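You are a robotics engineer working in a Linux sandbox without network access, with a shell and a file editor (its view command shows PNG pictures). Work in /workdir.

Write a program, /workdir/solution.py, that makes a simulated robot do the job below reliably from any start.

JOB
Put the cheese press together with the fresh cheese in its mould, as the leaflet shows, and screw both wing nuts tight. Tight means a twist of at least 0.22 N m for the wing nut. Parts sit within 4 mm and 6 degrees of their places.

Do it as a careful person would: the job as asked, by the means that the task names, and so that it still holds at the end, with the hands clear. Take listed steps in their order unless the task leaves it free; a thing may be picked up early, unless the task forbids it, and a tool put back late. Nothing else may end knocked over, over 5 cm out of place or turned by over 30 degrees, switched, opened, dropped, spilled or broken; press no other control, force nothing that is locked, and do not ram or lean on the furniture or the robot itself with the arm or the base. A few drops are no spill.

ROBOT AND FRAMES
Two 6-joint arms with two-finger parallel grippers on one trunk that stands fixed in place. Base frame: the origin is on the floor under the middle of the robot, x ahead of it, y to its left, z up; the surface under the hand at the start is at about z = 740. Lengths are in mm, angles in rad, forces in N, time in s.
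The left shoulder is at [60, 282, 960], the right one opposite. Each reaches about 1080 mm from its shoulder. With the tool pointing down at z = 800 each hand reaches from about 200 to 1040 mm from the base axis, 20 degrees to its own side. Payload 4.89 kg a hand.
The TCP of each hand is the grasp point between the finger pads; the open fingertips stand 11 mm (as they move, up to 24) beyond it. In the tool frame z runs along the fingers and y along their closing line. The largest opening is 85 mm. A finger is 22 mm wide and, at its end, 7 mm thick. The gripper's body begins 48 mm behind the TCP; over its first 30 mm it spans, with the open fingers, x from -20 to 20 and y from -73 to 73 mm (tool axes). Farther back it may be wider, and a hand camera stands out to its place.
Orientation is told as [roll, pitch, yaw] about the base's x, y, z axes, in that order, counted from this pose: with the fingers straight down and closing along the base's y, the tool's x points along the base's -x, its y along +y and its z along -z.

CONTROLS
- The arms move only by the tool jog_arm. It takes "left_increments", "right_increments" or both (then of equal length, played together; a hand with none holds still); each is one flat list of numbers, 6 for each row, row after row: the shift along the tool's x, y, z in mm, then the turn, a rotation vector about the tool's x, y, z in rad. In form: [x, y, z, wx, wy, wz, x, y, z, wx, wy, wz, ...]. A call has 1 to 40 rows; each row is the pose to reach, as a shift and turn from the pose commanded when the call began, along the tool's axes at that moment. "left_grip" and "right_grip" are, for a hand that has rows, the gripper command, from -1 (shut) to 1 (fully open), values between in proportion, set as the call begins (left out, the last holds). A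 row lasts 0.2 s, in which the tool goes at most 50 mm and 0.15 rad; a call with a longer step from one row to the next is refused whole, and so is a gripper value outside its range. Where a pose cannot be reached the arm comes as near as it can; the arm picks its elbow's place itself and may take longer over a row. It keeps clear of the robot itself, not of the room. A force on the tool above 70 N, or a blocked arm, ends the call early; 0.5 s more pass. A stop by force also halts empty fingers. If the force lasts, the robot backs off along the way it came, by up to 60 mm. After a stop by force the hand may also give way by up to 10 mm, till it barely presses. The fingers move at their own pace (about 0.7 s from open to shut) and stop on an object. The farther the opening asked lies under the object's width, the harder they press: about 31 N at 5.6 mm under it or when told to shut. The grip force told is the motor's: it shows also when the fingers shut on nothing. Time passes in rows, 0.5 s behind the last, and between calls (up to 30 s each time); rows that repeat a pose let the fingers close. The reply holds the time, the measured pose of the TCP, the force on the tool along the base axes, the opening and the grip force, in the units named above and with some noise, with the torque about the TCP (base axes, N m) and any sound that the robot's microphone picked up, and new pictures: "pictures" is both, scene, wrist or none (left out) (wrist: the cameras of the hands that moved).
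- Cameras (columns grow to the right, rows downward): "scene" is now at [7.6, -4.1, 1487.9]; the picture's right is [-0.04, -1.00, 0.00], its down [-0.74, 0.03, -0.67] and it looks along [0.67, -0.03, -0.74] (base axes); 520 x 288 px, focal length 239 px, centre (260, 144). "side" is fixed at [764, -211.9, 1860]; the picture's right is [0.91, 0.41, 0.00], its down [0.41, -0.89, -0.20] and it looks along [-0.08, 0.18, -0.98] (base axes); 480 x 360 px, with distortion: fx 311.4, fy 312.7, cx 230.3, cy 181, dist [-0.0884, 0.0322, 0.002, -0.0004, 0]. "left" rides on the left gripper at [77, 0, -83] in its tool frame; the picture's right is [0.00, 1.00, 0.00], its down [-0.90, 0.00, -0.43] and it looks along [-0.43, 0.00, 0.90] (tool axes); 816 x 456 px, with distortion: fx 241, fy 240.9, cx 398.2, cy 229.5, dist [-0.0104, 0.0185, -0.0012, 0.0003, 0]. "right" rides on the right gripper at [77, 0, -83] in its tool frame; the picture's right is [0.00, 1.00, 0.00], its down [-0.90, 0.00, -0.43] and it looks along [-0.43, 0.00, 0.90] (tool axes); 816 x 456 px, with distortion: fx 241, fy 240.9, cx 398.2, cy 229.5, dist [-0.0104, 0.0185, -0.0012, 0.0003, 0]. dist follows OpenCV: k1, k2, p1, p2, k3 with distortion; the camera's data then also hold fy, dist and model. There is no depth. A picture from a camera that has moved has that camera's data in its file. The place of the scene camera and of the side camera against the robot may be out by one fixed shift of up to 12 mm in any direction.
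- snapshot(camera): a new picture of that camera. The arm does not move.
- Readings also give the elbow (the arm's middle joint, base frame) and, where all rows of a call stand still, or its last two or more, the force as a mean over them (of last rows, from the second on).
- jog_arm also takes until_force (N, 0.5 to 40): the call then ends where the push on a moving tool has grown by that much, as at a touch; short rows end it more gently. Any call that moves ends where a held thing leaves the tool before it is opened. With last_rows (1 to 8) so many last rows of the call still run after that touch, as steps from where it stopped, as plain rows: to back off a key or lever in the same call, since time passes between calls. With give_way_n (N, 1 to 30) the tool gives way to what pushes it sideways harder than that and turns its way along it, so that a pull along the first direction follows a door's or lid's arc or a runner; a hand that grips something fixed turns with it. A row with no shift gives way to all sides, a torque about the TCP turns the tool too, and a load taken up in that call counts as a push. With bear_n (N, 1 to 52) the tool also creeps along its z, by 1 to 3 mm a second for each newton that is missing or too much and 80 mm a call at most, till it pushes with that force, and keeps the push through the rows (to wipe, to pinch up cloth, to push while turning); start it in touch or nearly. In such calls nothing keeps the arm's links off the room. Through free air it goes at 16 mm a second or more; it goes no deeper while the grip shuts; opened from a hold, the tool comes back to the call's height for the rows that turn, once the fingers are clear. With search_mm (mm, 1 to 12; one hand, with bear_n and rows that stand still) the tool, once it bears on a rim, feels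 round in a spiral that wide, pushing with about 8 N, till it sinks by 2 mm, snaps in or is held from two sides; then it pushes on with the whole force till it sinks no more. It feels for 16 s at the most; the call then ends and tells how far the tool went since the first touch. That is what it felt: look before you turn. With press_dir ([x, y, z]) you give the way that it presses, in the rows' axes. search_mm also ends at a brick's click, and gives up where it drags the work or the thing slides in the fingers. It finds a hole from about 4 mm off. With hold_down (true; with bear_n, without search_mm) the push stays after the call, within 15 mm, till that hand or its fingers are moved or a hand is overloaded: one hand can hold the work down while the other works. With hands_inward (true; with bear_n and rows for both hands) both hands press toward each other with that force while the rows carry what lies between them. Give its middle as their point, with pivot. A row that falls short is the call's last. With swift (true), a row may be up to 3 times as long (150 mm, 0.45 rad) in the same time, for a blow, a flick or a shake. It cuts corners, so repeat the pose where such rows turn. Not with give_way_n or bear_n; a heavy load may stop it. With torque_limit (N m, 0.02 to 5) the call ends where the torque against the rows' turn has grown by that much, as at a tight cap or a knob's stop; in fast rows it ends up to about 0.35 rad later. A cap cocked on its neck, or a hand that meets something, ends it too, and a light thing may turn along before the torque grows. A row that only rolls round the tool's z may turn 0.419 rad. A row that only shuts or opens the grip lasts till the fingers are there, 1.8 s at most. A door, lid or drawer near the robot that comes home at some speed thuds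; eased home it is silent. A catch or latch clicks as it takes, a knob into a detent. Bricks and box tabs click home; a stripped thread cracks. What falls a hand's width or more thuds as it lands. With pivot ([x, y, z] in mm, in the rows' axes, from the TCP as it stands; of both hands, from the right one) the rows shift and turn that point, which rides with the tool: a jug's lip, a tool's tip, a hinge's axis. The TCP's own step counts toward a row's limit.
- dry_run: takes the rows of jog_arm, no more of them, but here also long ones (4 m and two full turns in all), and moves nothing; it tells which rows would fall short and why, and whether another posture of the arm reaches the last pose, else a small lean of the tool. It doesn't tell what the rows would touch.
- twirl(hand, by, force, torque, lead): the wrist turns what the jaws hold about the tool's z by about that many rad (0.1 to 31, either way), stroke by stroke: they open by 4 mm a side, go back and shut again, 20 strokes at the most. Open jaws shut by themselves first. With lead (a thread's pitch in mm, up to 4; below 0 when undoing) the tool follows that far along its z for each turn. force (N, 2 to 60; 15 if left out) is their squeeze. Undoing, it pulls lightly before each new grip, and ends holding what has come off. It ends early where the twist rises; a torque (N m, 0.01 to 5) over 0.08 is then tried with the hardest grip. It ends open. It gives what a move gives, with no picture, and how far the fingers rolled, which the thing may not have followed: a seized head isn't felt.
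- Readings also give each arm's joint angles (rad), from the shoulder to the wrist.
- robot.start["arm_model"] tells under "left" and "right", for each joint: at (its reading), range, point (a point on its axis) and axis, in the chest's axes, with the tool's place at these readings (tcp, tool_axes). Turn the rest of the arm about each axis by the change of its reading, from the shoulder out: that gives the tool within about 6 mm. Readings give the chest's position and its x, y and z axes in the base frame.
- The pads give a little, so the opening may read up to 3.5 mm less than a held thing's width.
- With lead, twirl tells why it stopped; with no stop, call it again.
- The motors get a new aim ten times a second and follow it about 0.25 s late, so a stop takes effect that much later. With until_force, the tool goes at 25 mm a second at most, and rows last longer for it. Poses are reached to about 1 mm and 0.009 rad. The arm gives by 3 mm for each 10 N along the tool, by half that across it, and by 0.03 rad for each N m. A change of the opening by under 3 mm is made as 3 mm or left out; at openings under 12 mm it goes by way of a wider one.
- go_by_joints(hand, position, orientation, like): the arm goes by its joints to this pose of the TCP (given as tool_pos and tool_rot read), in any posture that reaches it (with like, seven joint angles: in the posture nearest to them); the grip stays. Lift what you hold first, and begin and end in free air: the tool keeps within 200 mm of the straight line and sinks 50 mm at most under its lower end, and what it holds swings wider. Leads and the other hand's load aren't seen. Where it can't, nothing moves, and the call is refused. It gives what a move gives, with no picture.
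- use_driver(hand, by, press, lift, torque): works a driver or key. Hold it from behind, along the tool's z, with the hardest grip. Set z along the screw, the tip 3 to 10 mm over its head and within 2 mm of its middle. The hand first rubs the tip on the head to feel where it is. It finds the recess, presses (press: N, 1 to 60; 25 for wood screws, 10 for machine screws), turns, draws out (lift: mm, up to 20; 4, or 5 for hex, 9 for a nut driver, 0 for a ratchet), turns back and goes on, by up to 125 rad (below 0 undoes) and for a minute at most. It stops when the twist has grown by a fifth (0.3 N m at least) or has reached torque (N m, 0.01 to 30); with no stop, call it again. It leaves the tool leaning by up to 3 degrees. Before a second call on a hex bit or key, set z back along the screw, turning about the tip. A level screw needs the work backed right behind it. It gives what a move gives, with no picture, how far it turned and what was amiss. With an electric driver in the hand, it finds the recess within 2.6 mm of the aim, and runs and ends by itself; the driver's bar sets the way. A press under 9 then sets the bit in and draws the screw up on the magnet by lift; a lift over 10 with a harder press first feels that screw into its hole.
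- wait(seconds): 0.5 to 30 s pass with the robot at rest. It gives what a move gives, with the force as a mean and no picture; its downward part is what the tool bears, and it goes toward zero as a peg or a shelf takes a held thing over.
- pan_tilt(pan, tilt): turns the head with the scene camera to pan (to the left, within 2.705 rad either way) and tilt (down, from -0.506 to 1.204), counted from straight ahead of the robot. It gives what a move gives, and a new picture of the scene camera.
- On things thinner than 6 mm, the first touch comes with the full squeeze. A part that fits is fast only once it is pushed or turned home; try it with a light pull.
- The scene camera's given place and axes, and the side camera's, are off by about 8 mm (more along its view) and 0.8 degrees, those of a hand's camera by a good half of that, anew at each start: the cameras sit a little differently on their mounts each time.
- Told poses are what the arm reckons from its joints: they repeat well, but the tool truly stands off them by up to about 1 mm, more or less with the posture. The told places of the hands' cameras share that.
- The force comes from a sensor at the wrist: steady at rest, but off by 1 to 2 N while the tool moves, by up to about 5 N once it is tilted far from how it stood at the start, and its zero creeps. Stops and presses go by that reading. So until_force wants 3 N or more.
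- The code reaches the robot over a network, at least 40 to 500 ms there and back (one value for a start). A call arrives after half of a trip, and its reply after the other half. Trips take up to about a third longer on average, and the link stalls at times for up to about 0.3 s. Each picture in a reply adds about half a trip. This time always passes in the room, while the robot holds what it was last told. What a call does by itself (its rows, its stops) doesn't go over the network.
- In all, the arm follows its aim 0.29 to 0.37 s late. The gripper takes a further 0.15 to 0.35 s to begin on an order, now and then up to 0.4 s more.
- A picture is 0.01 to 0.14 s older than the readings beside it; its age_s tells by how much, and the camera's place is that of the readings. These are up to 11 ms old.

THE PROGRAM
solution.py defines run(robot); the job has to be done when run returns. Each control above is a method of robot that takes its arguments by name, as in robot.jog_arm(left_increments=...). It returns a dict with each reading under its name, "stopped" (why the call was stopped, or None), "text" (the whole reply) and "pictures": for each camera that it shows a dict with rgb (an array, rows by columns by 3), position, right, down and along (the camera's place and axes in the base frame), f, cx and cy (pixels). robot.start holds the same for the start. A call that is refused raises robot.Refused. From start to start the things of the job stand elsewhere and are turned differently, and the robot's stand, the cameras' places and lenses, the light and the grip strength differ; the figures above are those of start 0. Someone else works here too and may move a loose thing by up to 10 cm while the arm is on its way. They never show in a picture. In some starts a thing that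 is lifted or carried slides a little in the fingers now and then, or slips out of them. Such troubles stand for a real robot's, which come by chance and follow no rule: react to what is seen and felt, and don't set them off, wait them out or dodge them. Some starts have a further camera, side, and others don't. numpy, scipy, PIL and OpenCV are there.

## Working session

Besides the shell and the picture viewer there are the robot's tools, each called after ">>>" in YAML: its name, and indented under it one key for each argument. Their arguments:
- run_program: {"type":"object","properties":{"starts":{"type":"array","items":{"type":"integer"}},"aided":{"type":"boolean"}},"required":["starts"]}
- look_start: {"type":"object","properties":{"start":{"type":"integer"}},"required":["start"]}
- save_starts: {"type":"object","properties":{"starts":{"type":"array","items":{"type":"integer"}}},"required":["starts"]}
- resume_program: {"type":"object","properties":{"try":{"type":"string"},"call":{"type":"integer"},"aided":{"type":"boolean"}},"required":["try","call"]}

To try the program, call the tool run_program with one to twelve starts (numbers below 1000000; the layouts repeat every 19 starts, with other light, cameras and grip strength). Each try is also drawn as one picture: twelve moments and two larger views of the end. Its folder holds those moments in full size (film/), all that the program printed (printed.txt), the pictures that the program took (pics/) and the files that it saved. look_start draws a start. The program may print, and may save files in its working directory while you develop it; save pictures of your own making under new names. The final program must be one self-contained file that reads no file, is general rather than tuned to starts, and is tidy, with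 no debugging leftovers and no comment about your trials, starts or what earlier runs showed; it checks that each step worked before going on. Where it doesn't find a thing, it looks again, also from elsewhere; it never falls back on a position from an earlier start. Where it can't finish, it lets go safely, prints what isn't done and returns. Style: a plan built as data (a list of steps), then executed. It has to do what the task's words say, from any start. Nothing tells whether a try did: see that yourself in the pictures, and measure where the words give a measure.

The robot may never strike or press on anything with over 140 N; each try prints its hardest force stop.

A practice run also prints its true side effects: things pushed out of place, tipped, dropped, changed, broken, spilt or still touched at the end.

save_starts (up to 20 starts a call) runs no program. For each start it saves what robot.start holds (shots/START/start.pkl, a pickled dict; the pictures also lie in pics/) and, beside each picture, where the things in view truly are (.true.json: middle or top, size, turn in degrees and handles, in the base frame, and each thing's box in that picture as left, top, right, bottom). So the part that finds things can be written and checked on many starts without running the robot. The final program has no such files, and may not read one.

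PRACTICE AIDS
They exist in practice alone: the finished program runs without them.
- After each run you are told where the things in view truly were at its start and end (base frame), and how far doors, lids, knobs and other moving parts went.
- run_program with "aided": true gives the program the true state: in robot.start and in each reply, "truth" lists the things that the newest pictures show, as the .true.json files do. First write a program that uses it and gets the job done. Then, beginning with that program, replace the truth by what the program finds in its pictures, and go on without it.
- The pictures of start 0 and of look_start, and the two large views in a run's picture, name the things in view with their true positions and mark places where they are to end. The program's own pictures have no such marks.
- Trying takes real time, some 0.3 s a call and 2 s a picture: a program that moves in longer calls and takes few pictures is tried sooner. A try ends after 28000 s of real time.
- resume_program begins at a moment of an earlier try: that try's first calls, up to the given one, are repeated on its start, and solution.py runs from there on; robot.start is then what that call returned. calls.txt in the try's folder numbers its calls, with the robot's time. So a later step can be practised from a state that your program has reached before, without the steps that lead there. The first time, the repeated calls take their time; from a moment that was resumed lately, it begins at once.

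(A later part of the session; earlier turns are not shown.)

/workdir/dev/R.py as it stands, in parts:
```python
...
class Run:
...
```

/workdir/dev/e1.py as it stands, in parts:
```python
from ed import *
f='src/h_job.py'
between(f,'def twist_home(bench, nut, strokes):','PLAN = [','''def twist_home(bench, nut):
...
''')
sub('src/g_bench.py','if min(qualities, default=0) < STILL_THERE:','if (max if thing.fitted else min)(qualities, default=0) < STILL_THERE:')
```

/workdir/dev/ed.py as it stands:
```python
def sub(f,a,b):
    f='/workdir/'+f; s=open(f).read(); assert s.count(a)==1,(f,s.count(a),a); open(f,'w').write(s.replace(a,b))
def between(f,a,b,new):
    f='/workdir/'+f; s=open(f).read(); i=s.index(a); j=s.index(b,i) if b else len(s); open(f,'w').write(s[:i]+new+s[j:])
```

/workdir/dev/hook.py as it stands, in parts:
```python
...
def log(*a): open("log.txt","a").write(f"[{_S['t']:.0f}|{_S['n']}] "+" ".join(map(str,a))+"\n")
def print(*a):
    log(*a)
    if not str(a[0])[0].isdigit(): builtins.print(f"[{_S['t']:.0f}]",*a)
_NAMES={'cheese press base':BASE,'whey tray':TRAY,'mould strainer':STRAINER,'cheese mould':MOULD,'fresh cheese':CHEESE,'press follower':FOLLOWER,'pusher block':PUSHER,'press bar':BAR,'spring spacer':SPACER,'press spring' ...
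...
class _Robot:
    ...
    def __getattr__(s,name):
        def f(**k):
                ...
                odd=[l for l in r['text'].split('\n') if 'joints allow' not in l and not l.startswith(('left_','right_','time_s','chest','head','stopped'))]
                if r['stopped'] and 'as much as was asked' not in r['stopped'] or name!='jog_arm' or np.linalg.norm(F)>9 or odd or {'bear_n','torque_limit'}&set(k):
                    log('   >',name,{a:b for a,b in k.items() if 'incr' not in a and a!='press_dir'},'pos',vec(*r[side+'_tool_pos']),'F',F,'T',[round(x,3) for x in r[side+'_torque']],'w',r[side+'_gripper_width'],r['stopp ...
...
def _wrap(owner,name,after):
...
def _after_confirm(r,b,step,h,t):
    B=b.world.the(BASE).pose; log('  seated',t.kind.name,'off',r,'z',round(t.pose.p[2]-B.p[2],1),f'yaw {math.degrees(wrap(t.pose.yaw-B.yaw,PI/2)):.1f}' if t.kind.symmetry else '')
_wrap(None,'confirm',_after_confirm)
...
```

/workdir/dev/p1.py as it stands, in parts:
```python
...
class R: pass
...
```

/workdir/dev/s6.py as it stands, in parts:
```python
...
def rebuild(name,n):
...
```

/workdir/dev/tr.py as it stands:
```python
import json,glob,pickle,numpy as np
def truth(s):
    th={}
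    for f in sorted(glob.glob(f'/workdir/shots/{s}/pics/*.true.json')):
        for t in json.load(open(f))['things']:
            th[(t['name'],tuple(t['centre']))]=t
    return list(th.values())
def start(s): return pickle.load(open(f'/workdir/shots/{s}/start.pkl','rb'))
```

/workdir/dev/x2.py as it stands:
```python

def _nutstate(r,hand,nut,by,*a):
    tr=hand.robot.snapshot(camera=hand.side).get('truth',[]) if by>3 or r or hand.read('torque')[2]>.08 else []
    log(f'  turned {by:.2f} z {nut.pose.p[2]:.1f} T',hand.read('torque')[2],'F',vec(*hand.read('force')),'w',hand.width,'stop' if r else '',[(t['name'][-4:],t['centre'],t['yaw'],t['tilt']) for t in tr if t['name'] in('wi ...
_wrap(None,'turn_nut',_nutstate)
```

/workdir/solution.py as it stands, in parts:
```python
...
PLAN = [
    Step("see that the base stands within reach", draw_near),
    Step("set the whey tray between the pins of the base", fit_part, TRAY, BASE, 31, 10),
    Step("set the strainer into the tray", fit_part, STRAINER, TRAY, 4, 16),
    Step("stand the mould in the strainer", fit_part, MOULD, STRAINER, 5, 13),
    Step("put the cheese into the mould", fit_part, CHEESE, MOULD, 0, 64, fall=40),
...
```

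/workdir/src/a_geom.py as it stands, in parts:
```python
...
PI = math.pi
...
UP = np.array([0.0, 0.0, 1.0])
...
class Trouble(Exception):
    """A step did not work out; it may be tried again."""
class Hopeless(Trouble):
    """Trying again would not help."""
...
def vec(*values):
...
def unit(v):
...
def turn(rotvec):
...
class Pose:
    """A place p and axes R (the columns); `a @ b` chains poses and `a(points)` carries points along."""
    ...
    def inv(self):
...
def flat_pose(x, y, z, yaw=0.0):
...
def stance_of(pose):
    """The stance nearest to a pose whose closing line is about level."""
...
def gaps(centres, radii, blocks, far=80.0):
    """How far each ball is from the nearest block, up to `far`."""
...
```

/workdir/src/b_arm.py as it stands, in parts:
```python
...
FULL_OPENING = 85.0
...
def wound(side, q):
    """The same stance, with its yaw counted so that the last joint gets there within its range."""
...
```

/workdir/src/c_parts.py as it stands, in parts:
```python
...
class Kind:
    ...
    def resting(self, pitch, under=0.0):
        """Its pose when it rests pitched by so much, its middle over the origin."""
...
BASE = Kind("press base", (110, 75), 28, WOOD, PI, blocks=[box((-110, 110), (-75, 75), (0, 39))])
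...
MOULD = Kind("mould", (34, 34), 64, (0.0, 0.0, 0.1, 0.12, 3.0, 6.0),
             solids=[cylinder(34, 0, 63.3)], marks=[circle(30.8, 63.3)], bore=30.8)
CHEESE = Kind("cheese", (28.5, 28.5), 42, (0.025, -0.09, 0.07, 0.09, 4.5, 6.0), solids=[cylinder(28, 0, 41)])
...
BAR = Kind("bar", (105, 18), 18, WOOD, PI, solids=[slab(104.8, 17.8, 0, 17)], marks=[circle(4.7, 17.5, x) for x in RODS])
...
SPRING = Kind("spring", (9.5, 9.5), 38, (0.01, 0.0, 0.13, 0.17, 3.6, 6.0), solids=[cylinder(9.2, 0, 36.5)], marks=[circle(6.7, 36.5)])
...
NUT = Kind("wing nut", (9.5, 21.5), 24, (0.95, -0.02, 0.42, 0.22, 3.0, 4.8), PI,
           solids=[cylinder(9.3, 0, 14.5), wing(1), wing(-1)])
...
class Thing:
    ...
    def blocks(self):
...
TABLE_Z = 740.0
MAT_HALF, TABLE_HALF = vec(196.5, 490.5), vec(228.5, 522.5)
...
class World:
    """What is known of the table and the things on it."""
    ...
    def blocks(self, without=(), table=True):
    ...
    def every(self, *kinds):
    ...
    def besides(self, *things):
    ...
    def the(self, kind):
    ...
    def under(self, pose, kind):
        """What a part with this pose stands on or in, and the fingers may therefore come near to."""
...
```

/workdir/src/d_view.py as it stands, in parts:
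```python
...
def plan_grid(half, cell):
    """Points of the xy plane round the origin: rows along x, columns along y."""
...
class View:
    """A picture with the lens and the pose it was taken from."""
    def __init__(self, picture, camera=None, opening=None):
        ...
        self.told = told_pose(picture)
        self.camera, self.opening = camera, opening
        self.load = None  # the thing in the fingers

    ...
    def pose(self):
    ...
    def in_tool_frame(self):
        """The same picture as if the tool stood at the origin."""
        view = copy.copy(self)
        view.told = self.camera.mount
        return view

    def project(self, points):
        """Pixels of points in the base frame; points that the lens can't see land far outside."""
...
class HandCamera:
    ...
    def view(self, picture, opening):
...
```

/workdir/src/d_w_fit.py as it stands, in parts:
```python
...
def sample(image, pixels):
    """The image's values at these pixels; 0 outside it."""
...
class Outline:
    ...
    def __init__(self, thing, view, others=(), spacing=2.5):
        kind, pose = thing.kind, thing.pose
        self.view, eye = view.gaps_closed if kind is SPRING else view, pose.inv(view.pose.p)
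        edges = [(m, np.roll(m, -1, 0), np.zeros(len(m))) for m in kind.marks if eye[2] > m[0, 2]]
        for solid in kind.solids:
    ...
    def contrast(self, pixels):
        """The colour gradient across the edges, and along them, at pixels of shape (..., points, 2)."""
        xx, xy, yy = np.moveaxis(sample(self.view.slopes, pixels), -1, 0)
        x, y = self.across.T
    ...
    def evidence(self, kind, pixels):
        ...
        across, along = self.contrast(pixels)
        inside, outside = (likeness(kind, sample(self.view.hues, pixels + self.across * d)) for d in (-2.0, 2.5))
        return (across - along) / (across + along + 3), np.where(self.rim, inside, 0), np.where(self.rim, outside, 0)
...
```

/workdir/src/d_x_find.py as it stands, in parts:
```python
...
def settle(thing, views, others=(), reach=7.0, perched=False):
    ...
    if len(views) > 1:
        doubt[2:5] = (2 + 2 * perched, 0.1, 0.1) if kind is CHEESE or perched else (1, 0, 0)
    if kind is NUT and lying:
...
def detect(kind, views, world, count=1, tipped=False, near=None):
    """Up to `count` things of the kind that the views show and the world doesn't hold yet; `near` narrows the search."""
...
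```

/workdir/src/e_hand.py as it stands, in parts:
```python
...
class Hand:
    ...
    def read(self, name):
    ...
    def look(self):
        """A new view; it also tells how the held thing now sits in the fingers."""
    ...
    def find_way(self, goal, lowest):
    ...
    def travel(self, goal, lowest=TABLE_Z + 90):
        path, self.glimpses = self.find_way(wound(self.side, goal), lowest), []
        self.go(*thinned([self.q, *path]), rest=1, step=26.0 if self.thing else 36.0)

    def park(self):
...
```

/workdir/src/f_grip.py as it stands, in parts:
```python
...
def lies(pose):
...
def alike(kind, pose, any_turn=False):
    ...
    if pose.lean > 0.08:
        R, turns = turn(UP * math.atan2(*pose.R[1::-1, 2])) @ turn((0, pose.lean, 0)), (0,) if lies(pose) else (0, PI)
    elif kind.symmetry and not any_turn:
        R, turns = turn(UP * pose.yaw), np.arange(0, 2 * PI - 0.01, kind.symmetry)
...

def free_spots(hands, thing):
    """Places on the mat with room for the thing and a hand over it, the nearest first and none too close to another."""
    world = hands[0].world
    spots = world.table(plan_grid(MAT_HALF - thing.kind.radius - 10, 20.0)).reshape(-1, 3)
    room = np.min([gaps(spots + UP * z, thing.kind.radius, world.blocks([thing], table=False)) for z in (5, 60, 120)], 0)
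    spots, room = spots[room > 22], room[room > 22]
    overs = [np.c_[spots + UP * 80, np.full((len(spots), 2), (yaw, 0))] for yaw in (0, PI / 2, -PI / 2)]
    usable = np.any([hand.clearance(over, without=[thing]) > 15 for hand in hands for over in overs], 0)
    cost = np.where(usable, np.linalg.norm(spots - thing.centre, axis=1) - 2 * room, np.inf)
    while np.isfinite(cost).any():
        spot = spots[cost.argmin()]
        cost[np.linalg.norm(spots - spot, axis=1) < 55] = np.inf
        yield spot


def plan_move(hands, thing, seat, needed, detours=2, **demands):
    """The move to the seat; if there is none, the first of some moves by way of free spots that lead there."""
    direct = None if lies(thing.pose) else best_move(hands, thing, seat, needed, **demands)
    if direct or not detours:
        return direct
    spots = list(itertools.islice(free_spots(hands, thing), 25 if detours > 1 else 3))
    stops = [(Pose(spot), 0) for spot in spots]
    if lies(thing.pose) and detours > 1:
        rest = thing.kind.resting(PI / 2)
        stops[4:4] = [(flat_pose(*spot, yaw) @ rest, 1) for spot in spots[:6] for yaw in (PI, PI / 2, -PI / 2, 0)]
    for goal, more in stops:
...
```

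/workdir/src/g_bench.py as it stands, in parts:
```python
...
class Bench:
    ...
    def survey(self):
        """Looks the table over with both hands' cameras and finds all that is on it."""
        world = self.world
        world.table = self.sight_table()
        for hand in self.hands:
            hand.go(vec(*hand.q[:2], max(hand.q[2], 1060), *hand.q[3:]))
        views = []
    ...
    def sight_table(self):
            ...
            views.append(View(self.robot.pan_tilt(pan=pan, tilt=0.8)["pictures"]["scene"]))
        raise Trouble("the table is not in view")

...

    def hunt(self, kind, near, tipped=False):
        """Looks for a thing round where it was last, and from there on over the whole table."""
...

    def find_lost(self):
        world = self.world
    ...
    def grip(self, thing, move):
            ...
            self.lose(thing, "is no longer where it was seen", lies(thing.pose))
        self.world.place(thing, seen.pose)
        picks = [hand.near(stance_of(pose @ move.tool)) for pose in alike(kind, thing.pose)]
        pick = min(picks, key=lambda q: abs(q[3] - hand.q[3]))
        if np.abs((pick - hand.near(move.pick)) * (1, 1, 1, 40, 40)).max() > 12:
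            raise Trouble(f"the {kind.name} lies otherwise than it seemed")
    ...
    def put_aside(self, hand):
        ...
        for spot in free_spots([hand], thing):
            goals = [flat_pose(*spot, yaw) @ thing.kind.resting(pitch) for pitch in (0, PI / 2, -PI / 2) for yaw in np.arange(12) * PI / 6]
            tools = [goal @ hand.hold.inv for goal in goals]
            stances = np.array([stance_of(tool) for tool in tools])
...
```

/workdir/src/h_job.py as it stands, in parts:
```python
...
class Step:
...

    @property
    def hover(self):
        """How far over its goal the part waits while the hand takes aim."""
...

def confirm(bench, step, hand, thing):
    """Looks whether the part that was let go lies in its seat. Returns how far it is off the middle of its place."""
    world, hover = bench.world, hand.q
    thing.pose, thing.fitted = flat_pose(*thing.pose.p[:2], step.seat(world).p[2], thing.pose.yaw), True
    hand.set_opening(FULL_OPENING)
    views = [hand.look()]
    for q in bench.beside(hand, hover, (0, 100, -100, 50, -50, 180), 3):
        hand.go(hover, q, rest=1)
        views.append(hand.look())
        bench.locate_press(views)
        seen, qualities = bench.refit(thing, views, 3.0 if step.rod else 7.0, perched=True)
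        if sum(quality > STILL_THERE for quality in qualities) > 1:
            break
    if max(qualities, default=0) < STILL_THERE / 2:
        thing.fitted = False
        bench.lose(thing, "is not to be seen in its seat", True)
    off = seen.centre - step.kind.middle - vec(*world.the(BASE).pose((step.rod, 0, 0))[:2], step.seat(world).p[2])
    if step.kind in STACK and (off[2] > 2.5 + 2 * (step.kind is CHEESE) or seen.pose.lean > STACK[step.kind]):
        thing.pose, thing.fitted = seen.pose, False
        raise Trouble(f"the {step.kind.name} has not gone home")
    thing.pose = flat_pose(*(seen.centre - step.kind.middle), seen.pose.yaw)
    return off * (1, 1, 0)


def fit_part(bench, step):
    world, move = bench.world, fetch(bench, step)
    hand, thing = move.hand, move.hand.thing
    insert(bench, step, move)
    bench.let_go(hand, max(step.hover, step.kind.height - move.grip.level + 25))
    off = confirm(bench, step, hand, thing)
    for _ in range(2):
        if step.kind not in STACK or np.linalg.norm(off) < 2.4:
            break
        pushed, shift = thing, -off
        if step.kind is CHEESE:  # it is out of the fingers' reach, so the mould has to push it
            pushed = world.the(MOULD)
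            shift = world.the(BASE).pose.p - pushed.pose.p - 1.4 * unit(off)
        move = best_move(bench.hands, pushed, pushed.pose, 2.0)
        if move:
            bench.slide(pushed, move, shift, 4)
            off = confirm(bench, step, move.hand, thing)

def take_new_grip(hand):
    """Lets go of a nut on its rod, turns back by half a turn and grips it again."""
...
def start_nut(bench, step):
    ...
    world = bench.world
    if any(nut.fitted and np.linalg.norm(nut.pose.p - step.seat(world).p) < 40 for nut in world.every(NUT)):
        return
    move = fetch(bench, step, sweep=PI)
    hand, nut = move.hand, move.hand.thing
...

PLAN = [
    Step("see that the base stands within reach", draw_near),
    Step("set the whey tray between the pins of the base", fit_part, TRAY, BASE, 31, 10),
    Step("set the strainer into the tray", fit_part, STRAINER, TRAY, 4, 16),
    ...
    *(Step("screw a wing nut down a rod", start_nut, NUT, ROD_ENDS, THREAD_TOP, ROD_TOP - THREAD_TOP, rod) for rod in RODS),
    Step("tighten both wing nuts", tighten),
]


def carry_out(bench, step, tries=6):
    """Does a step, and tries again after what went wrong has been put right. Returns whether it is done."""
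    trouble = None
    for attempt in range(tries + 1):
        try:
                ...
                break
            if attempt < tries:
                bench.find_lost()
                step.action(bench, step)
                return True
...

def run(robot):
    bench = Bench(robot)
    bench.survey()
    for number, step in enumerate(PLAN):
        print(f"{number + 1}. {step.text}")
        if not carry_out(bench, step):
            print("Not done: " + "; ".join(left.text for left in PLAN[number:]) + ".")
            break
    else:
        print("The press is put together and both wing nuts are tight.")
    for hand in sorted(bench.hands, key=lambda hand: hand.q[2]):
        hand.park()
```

```bash
cd /workdir/dev && python - <<'EOF'
from ed import *
sub('src/d_view.py','''        view = copy.copy(self)
        view.__dict__.pop("hues", None), view.__dict__.pop("slopes", None)
        view.rgb = cv2.morphologyEx(self.rgb, cv2.MORPH_CLOSE, cv2.getStructuringElement(cv2.MORPH_ELLIPSE, (CLOSE, CLOSE)))
        return view
''','''        view = View(self.picture, self.camera, self.opening)
        view.rgb = cv2.morphologyEx(self.rgb, cv2.MORPH_CLOSE, cv2.getStructuringElement(cv2.MORPH_ELLIPSE, (5, 5)))
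        return view
''')
sub('src/d_view.py','''        self.camera, self.opening = camera, opening
''','''        self.picture, self.camera, self.opening = picture, camera, opening
''')
sub('src/d_w_fit.py','''        self.view, eye = view.gaps_closed if kind is SPRING else view, pose.inv(view.pose.p)
''','''        self.view, self.image, eye = view, view.gaps_closed if kind is SPRING else view, pose.inv(view.pose.p)
''')
sub('src/d_w_fit.py','sample(self.view.slopes, pixels)','sample(self.image.slopes, pixels)')
sub('src/d_w_fit.py','sample(self.view.hues, pixels + self.across * d)','sample(self.image.hues, pixels + self.across * d)')
EOF
tail -12 ../runs/023_start44/log.txt | cut -c1-160
cat > s11.py <<'EOF'
from s6 import *
r=Run('023_start44'); n=max(r.looks); r,v,b=rebuild('023_start44',n); W=b.world
for t in W.things: print(t.kind.name,t.centre,round(math.degrees(t.pose.yaw)),t.fitted)
print(W.table.p)
bar=W.the(BAR); step=PLAN[7]; goal=step.goal(W)
for h in b.hands:
  for grip,tool in ways_to_grip(BAR,False):
    picks,places=(np.array([stance_of(p@tool) for p in alike(BAR,P)]) for P in (bar.pose,goal))
    print(h.side,round(picks[0,4],2),merits(h,picks,52,[bar],2.),h.clearance(picks,52,[bar],table=False),merits(h,places,45,[bar,*W.under(goal,BAR)],2.,headroom=step.hover+6))
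EOF
OMP_NUM_THREADS=1 python s11.py
```

```text
[413|220]   refit press base shift [-0.1 -0.  -0.1] q [0.9, 0.97] err [ 0.5 -0.5 -0.1] tilt 0.0/0 dyaw 0.1
[413|220]   refit pusher block shift [-0.1 -0.5 -0.8] q [0.7, 0.53] err [ 0.8 -1.3 -0.6] tilt 0.7/0
[413|220]   seated pusher block off [-0.6  0.2 -0. ] z 91.5 
[413|220] 8. slide the bar down both rods
[413|220]   trouble: neither hand can bring the bar to its place
[415|221]   trouble: neither hand can bring the bar to its place
[417|222]   trouble: neither hand can bring the bar to its place
[418|223]   trouble: neither hand can bring the bar to its place
[420|224]   trouble: neither hand can bring the bar to its place
[420|224]   trouble: neither hand can bring the bar to its place
[420|224] Not done: slide the bar down both rods; slide a spacer onto a rod; slide a spacer onto a rod; slide a spring onto a rod; slide a spring onto a rod; sl
[427|225] real 425 cpu 27
leaflet [ 716.22 -384.42  873.14] 1 False
press base [700.53 -15.46 753.96] 90 True
rods [700.53 -15.46 858.46] 90 True
rod ends [700.53 -15.46 858.46] 90 True
bar [ 514.03 -421.17  748.28] 90 False
board [742.39 210.47 745.  ] 85 False
wing nut [ 591.43 -265.17  748.43] 42 False
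wing nut [ 652.18 -490.01  748.34] -94 False
spacer [584.76  37.66 745.77] 0 False
spacer [ 537.1  -266.51  746.01] 0 False
spring [ 578.14 -334.18  758.45] 0 False
spring [ 503.27 -180.43  758.08] 0 False
collar [ 587.69 -147.38  743.09] 0 False
collar [ 636.65 -167.56  743.42] 0 False
whey tray [699.93 -13.72 781.58] 90 True
strainer [699.17 -15.28 783.95] 0 True
mould [700.41 -17.1  812.17] 45 True
cheese [698.61 -16.13 798.86] 9 True
follower [700.12 -16.98 839.23] 0 True
pusher block [699.99 -14.7  855.23] 0 True
[710.06 -64.04 738.99]
left 0.0 [-inf -inf] [-1000. -1000.] [-6.22 -6.22]
left 0.2 [-5.27  -inf] [   36. -1000.] [-inf -inf]
left -0.2 [-inf -inf] [-1000. -1000.] [-inf -inf]
left 0.4 [-3.82  -inf] [   36. -1000.] [-inf -inf]
left -0.35 [-inf -5.4] [-1000.    36.] [-inf -inf]
left 0.6 [-5.95  -inf] [   28.76 -1000.  ] [-inf -inf]
right 0.0 [-inf -inf] [-18.77 -36.39] [-6.22 -6.22]
right 0.2 [-3.67  -inf] [ 17.23 -35.33] [-inf -inf]
right -0.2 [-inf -inf] [-36.49  -4.77] [-inf -inf]
right 0.4 [-3.61  -inf] [ 36.   -66.09] [-inf -inf]
right -0.35 [-inf -3.8] [-37.25  22.57] [-inf -inf]
right 0.6 [-5.67  -inf] [  28.76 -100.12] [-inf -inf]
```

```bash
cd /workdir/dev && python - <<'EOF'
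from ed import *
f='src/f_grip.py'
between(f,'def free_spots(hands, thing):','def plan_move(','''def free_spots(hands, thing):
    """Level poses on the mat with room for the thing and a hand over it, the nearest first and none much like another."""
    world, long = hands[0].world, thing.kind is BAR
    discs, radius = (np.linspace(-90, 90, 11), 22) if long else (vec(0), thing.kind.radius)
    spots = world.table(plan_grid(MAT_HALF, 20.0)).reshape(-1, 3)
    overs = [np.c_[spots + UP * 80, np.full((len(spots), 2), (yaw, 0))] for yaw in (0, PI / 2, -PI / 2)]
    spots = spots[np.any([hand.clearance(over, without=[thing]) > 15 for hand in hands for over in overs], 0)]
    places = np.array([(*spot, yaw) for spot in spots for yaw in np.arange(4 if long else 1) * PI / 4]).reshape(-1, 4)
    covered = places[:, None, :3] + discs[:, None] * np.c_[np.cos(places[:, 3]), np.sin(places[:, 3]), 0 * places[:, 3]][:, None]
    room = np.min([gaps(covered + UP * z, radius, world.blocks([thing], table=False)).min(1) for z in (5, 60, 120)], 0)
    on_mat = (np.abs(world.table.inv(covered)[..., :2]) < MAT_HALF - radius - 5).all((1, 2))
    cost = np.where(on_mat & (room > 14), np.linalg.norm(places[:, :3] - thing.centre, axis=1) - 3 * room.clip(max=50), np.inf)
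    while np.isfinite(cost).any():
        place = places[cost.argmin()]
        cost[np.linalg.norm((places - place) * (1, 1, 1, 50), axis=1) < 55] = np.inf
        yield flat_pose(*place)


''')
sub(f,'stops = [(Pose(spot), 0) for spot in spots]','stops = [(spot, 0) for spot in spots]')
sub(f,'(flat_pose(*spot, yaw) @ rest, 1)','(flat_pose(*spot.p, yaw) @ rest, 1)')
sub('src/g_bench.py','''            goals = [flat_pose(*spot, yaw) @ thing.kind.resting(pitch) for pitch in (0, PI / 2, -PI / 2) for yaw in np.arange(12) * PI / 6]
''','''            yaws = np.resize(np.arange(0, 2 * PI - 0.1, PI if thing.kind is BAR else PI / 6), 12)
            goals = [spot @ flat_pose(0, 0, 0, yaw) @ thing.kind.resting(pitch) for pitch in (0, PI / 2, -PI / 2) for yaw in yaws]
''')
EOF
cat > s11.py <<'EOF'
from s6 import *
r=Run('023_start44'); n=max(r.looks); r,v,b=rebuild('023_start44',n); W=b.world
bar=W.the(BAR); step=PLAN[7]; goal=step.goal(W); t=time.time()
print([(np.round(s.p[:2]).tolist(),round(s.yaw,1)) for s in itertools.islice(free_spots(b.hands,bar),25)],time.time()-t)
m=plan_move(b.hands,bar,goal,7.,headroom=step.hover+6); print(m and (m.hand.side,m.pick,m.place,m.merit),time.time()-t)
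EOF
OMP_NUM_THREADS=1 python s11.py; cat p1.py
```

```text
[([611.0, -404.0], 0.8), ([670.0, -324.0], 1.6), ([850.0, -4.0], 1.6), ([850.0, 56.0], 1.6), ([550.0, 216.0], 1.6), ([850.0, 116.0], 1.6), ([590.0, 256.0], 1.6), ([850.0, 176.0], 1.6), ([550.0, 296.0], 1.6), ([610.0, 296.0], 0.8), ([610.0, 196.0], 2.4), ([650.0, 236.0], 1.6), ([610.0, 216.0], 0.8), ([649.0, 336.0], 0.0), ([850.0, 236.0], 1.6), ([709.0, 336.0], 0.0), ([670.0, 296.0], 0.8), ([769.0, 336.0], 0.0), ([809.0, 316.0], 2.4), ([850.0, 296.0], 1.6), ([649.0, 396.0], 0.0), ([709.0, 396.0], 0.0), ([769.0, 396.0], 0.0)] 0.30686092376708984
('right', array([ 514.02, -403.23,  767.81,    1.57,    0.2 ]), array([ 623.25, -391.5 ,  767.52,    0.79,    0.2 ]), np.float64(-7.50618562097198)) 1.316875696182251
"""offline: can every step be planned in every layout?"""
from L import *
import tr
T=pickle.load(open('/workdir/dev/tables.pkl','rb'))
class R: pass
for n in map(int,sys.argv[1:]):
    r=R(); r.start=tr.start(n); b=Bench(r); W=b.world; W.table=find_table([View(p) for p in r.start['pictures'].values()]); W.surveyed=True
    th=[]
    for t in tr.truth(n):
        if t['name'] in NAMES: th.append(Thing(*tpose(t)))
    if n in SETS or n+19 in SETS:
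        w=pickle.load(open(f'world{n if n in SETS else n+19}.pkl','rb')); lp=Pose(w[0],w[1]).inv@Pose(*w[2][0][1:]); 
    else: lp=flat_pose(15,-295,0)
    W.things=[Thing(LEAFLET,W.table@lp)]+th; base=W.the(BASE); base.fitted=True; W.things+=[Thing(k,base.pose,True) for k in(SHAFTS,ROD_ENDS)]
    for h in b.hands:
        places = np.array([(x, y * h.outward, 1130, 0, 0) for x in (360, 420) for y in range(430, 229, -50)], float); h.home=places[h.clearance(places).clip(max=30).argmax()]
    line=f'{n} base {base.pose.p[:2]} {len(th)}|'; t0=time.time()
    p0=base.pose.p; b.base_stood=base.pose; b.grip=lambda t,m: (setattr(m.hand,'q',m.pick),print('grip',m.hand.side,m.pick)); b.locate_press=lambda v:0
    for h in b.hands:
        h.move=(lambda h: lambda q,**k: h.reading.update({h.side+'_tool_pos':h.measured.p+(q-h.q)[:3]}))(h); h.release=h.set_opening=h.go=h.look=lambda *a,**k:0
    try: draw_near(b,0); line=f'{n} shift {base.pose.p-p0} |'
    except Trouble as e: print(n,e)
    for s in PLAN[1:-1]:
        line+=' '+s.kind.name[:3]
        for _ in range(4):
            goal=s.goal(W); loose=[t for t in W.every(s.kind) if not t.fitted]
            if not loose: line+='?'; W.things.append(Thing(s.kind,s.seat(W),True)); break
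            t=min(loose,key=lambda thing: np.linalg.norm(thing.centre - goal.p) - 1000 * (not lies(thing.pose)))
            sw=PI if s.kind is NUT else 0; m=plan_move(b.hands,t,goal,7,sweep=sw,headroom=s.hover+6)
            if not m: line+='!'; m=plan_move(b.hands,t,goal,2,sweep=sw,headroom=s.hover+6)
            if not m: line+=' NONE'; t.pose=s.seat(W); t.fitted=True; break
            line+=f':{m.hand.side[0].upper()}{m.merit+50:.0f}'+'e'*(m.grip is NUT_END_ON)+(f'/{m.pick[4]:.1f}' if abs(m.pick[4])>.05 else '')
            if m.goal is goal: t.pose=s.seat(W); t.fitted=True; break
            t.pose=tool_pose(m.place)@m.tool.inv
    line=line.split('|')[0]+line[line.index(' bar'):]
    print(line,f'{time.time()-t0:.0f}s',flush=True)
```

```bash
cd /workdir/dev && python - <<'EOF'
from ed import *
f='src/h_job.py'
sub(f,'''    @property
    def hover(self):''','''    def part(self, world):
        """The part that has been put in this seat, if any."""
        seat = self.seat(world).p
        return next((thing for thing in world.every(self.kind) if thing.fitted and np.linalg.norm(thing.pose.p - seat) < 40), None)

    @property
    def hover(self):''')
between(f,'def confirm(bench, step, hand, thing):','def take_new_grip','''def confirm(bench, step, hand, thing):
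    """Looks whether the part that was let go lies in its seat, and just where."""
    world, hover = bench.world, hand.q
    thing.pose, thing.fitted = flat_pose(*thing.pose.p[:2], step.seat(world).p[2], thing.pose.yaw), True
    hand.set_opening(FULL_OPENING)
    views = [hand.look()]
    for q in bench.beside(hand, hover, (0, 100, -100, 50, -50, 180), 3):
        hand.go(hover, q, rest=1)
        views.append(hand.look())
        bench.locate_press(views)
        seen, qualities = bench.refit(thing, views, 3.0 if step.rod else 7.0, perched=step.kind in STACK and not step.fall)
        if sum(quality > STILL_THERE for quality in qualities) > 1:
            break
    if max(qualities, default=0) < STILL_THERE / 2:  # it was felt into its seat, so it is there unless it shows up elsewhere
        for stray in bench.look_for(step.kind, thing.centre, tipped=True):
            world.things = world.besides(thing) + [stray]
            raise Trouble(f"the {step.kind.name} has fallen beside the press")
        return
    foot = seen.centre - step.kind.middle
    if step.kind in STACK and (foot[2] > step.seat(world).p[2] + 2.5 or seen.pose.lean > STACK[step.kind]):
        thing.pose, thing.fitted = seen.pose, False
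        raise Trouble(f"the {step.kind.name} has not gone home")
    thing.pose = flat_pose(*foot, seen.pose.yaw)


def centre(bench, step):
    """Slides a part of the stack till it stands over the middle of the base."""
    world, thing = bench.world, step.part(bench.world)
    for _ in range(4):
        middle = world.the(BASE).pose.p
        pushed, shift = thing, (middle - thing.pose.p) * (1, 1, 0)
        if np.linalg.norm(shift) < 2.4:
            break
        if step.kind is CHEESE:  # it is out of the fingers' reach, so the mould has to push it
            pushed = world.the(MOULD)
            shift = middle - pushed.pose.p + 1.4 * unit(shift)
        move = best_move(bench.hands, pushed, pushed.pose, 2.0)
        if move:
            bench.slide(pushed, move, shift * (1, 1, 0), 4)
            confirm(bench, step, move.hand, thing)


def fit_part(bench, step):
    if not step.part(bench.world):
        move = fetch(bench, step)
        hand, thing = move.hand, move.hand.thing
        insert(bench, step, move)
        bench.let_go(hand, max(step.hover, step.kind.height - move.grip.level + 25))
        confirm(bench, step, hand, thing)
    if step.kind in STACK:
        centre(bench, step)


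''')
sub(f,'''    if any(nut.fitted and np.linalg.norm(nut.pose.p - step.seat(world).p) < 40 for nut in world.every(NUT)):
        return
''','''    if step.part(world):
        return
''')
sub(f,'''PLAN = [
''','''PLAN = [
    Step("look the table over", lambda bench, step: bench.survey()),
''')
sub(f,'''    Step("tighten both wing nuts", tighten),
]
''','''    Step("tighten both wing nuts", tighten),
]
LAST_STEP = Step("take the hands clear", lambda bench, step: bench.stand_clear())
''')
sub(f,'''            if attempt < tries:
                bench.find_lost()
''','''            if attempt < tries:
                bench.find_lost()
''')
between(f,'def run(robot):',None,'''def run(robot):
    bench = Bench(robot)
    to_do = list(PLAN)
    while to_do and carry_out(bench, to_do[0]):
        del to_do[0]
    bench.lost.clear()
    if not carry_out(bench, LAST_STEP):
        to_do.append(LAST_STEP)
    if to_do:
        print("Not done: " + "; ".join(step.text for step in to_do) + ".")
    else:
        print("The press is put together and both wing nuts are tight.")
''')
sub(f,'''    trouble = None
    for attempt''','''    print(f"- {step.text}")
    trouble = None
    for attempt''')

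f='src/g_bench.py'
sub(f,'''        world = self.world
        world.table = self.sight_table()
''','''        world = self.world
        world.things, world.surveyed, self.lost = [], False, []
        world.table = self.sight_table()
''')
sub(f,'raise Trouble("the table is not in view")','raise Hopeless("the table is not in view")')
between(f,'    def hunt(self, kind, near, tipped=False):','    def find_lost','''    def look_for(self, kind, spot, tipped):
        """A thing of this kind that lies round the spot and is not known yet, in a list that may be empty."""
        spot = vec(*spot[:2], TABLE_Z)
        views = self.look_round(spot)
        known = World(self.world.table, [thing for thing in self.world.things if not (thing.fitted and kind is BASE)])
        return detect(kind, views, known, tipped=tipped, near=spot) if views else []

    def hunt(self, kind, near, tipped=False):
        """Looks for a thing round where it was last, and from there on over the whole table."""
        spots = [self.world.table((x, y, 0)) for x, y in ((-120, -400), (-120, -200), (-110, 0), (-110, 200), (-110, 400),
                                                          (110, 20), (110, 210), (110, 400))]
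        for spot in [near, *sorted(spots, key=lambda spot: np.linalg.norm(spot - near))]:
            for thing in self.look_for(kind, spot, tipped):
                return thing
        raise Hopeless(f"the {kind.name} is nowhere to be seen")

''')
sub(f,'''        for hand in self.hands:
            if hand.thing and dropped:''','''        for hand in self.hands if self.world.table else ():
            if hand.thing and dropped:''')
open('/workdir/'+f,'a').write('''
    def stand_clear(self):
        for hand in sorted(self.hands, key=lambda hand: hand.q[2]) if self.world.table else ():
            hand.park()
''')
sub('src/d_x_find.py','if kind is CHEESE or perched else (1, 0, 0)','if perched or kind is CHEESE and not thing.fitted else (1, 0, 0)')
sub('src/e_hand.py','''        path, self.glimpses = self.find_way(wound(self.side, goal), lowest), []
        self.go(*thinned([self.q, *path]), rest=1, step=26.0 if self.thing else 36.0)''','''        """Goes to the goal round what is in the way. A part is carried slowly, and no higher than need be."""
        lowest = min(lowest, self.q[2], goal[2]) if self.thing else lowest
        path, self.glimpses = self.find_way(wound(self.side, goal), lowest), []
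        self.go(*thinned([self.q, *path]), rest=1, step=20.0 if self.thing else 36.0)''')
sub('src/f_grip.py','''        R, turns = turn(UP * math.atan2(*pose.R[1::-1, 2])) @ turn((0, pose.lean, 0)), (0,) if lies(pose) else (0, PI)
''','''        R, turns = turn(UP * math.atan2(*pose.R[1::-1, 2])) @ turn((0, pose.lean, 0)), (0,) if lies(pose) else (0, PI)
''')
sub('dev/hook.py',"if not str(a[0])[0].isdigit():","if not str(a[0]).startswith('-'):")
sub('dev/hook.py',"log('  seated',t.kind.name,'off',r,","log('  seated',t.kind.name,'off',(t.pose.p-B((step.rod,0,0)))[:2],")
EOF
sed -n '/def alike/,/^@dataclass/p' ../src/f_grip.py
```

```text
def alike(kind, pose, any_turn=False):
    """The poses that the part could as well be said to have, each with its y axis level."""
    if pose.lean > 0.08:
        R, turns = turn(UP * math.atan2(*pose.R[1::-1, 2])) @ turn((0, pose.lean, 0)), (0,) if lies(pose) else (0, PI)
    elif kind.symmetry and not any_turn:
        R, turns = turn(UP * pose.yaw), np.arange(0, 2 * PI - 0.01, kind.symmetry)
    else:
        R, turns = np.eye(3), np.arange(24) * PI / 12
    centred = Pose(pose(kind.middle), R)
    return [centred @ flat_pose(*-kind.middle, angle) for angle in turns]


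@dataclass
```

```bash
cd /workdir/dev && python - <<'EOF'
from ed import *
between('src/f_grip.py','def alike(kind','@dataclass','''def alike(kind, pose, any_turn=False):
    """The poses that the part could as well be said to have, each with its y axis about level."""
    slope = turn(UP * math.atan2(*pose.R[1::-1, 2])) @ turn((0, pose.lean, 0))
    if lies(pose):
        axes = [slope] if kind is NUT else [slope, turn(UP * PI) @ slope]
    elif kind.symmetry and not any_turn:
        axes = [pose.R @ turn(UP * angle) for angle in np.arange(0, 2 * PI - 0.01, kind.symmetry)]
    elif pose.lean > 0.08:
        axes = [slope, slope @ turn(UP * PI)]
    else:
        axes = [turn(UP * angle) for angle in np.arange(24) * PI / 12]
    return [Pose(pose(kind.middle) - R @ kind.middle, R) for R in axes]


''')
sub('src/g_bench.py','''        self.world.place(thing, seen.pose)
        picks = [hand.near(stance_of(pose @ move.tool)) for pose in alike(kind, thing.pose)]
        pick = min(picks, key=lambda q: abs(q[3] - hand.q[3]))
''','''        picks = [(hand.near(stance_of(pose @ move.tool)), pose) for pose in alike(kind, seen.pose)]
        pick, pose = min(picks, key=lambda pair: abs(pair[0][3] - hand.q[3]))
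        self.world.place(thing, pose if lies(pose) and kind is not NUT else seen.pose)
''')
sub('dev/p1.py','for s in PLAN[1:-1]:','for s in PLAN[2:-1]:')
open('/workdir/dev/x2.py','w').write('''
def _nutstate(r,hand,nut,by,pace,*a):
    if r or pace>.1: log(f'  turned {by:.2f} z {nut.pose.p[2]:.1f} T',hand.read('torque')[2],'F',vec(*hand.read('force')),'w',hand.width,'stop' if r else '')
_wrap(None,'turn_nut',_nutstate)
_wrap(None,'twist_home',lambda r,b,n:log('  twist_home',r,n.pose.p))
''')
sub('dev/hook.py',"or {'bear_n','torque_limit'}&set(k):","or 'bear_n' in k:")
EOF
OMP_NUM_THREADS=1 python p1.py 0 6 | cut -c1-250; cd ..; dev/mk.sh dev/hook.py dev/x2.py
```

```text
0 shift [0. 0. 0.]  bar:L44 spa:R47 spa:R39/0.4 spr:L46 spr:L45 col:R43/0.2 col:R35/0.6 win:L48:L33/0.9:L51 win:R49:R32/-0.7:R51 15s
6 shift [0. 0. 0.]  bar:R46/0.2:R44 spa:L47 spa:R47 spr:L46 spr:R46 col:L47 col:R48 win:R49:L33/0.9:R50 win:R13e/0.9:R31/-0.7:R49 14s
```

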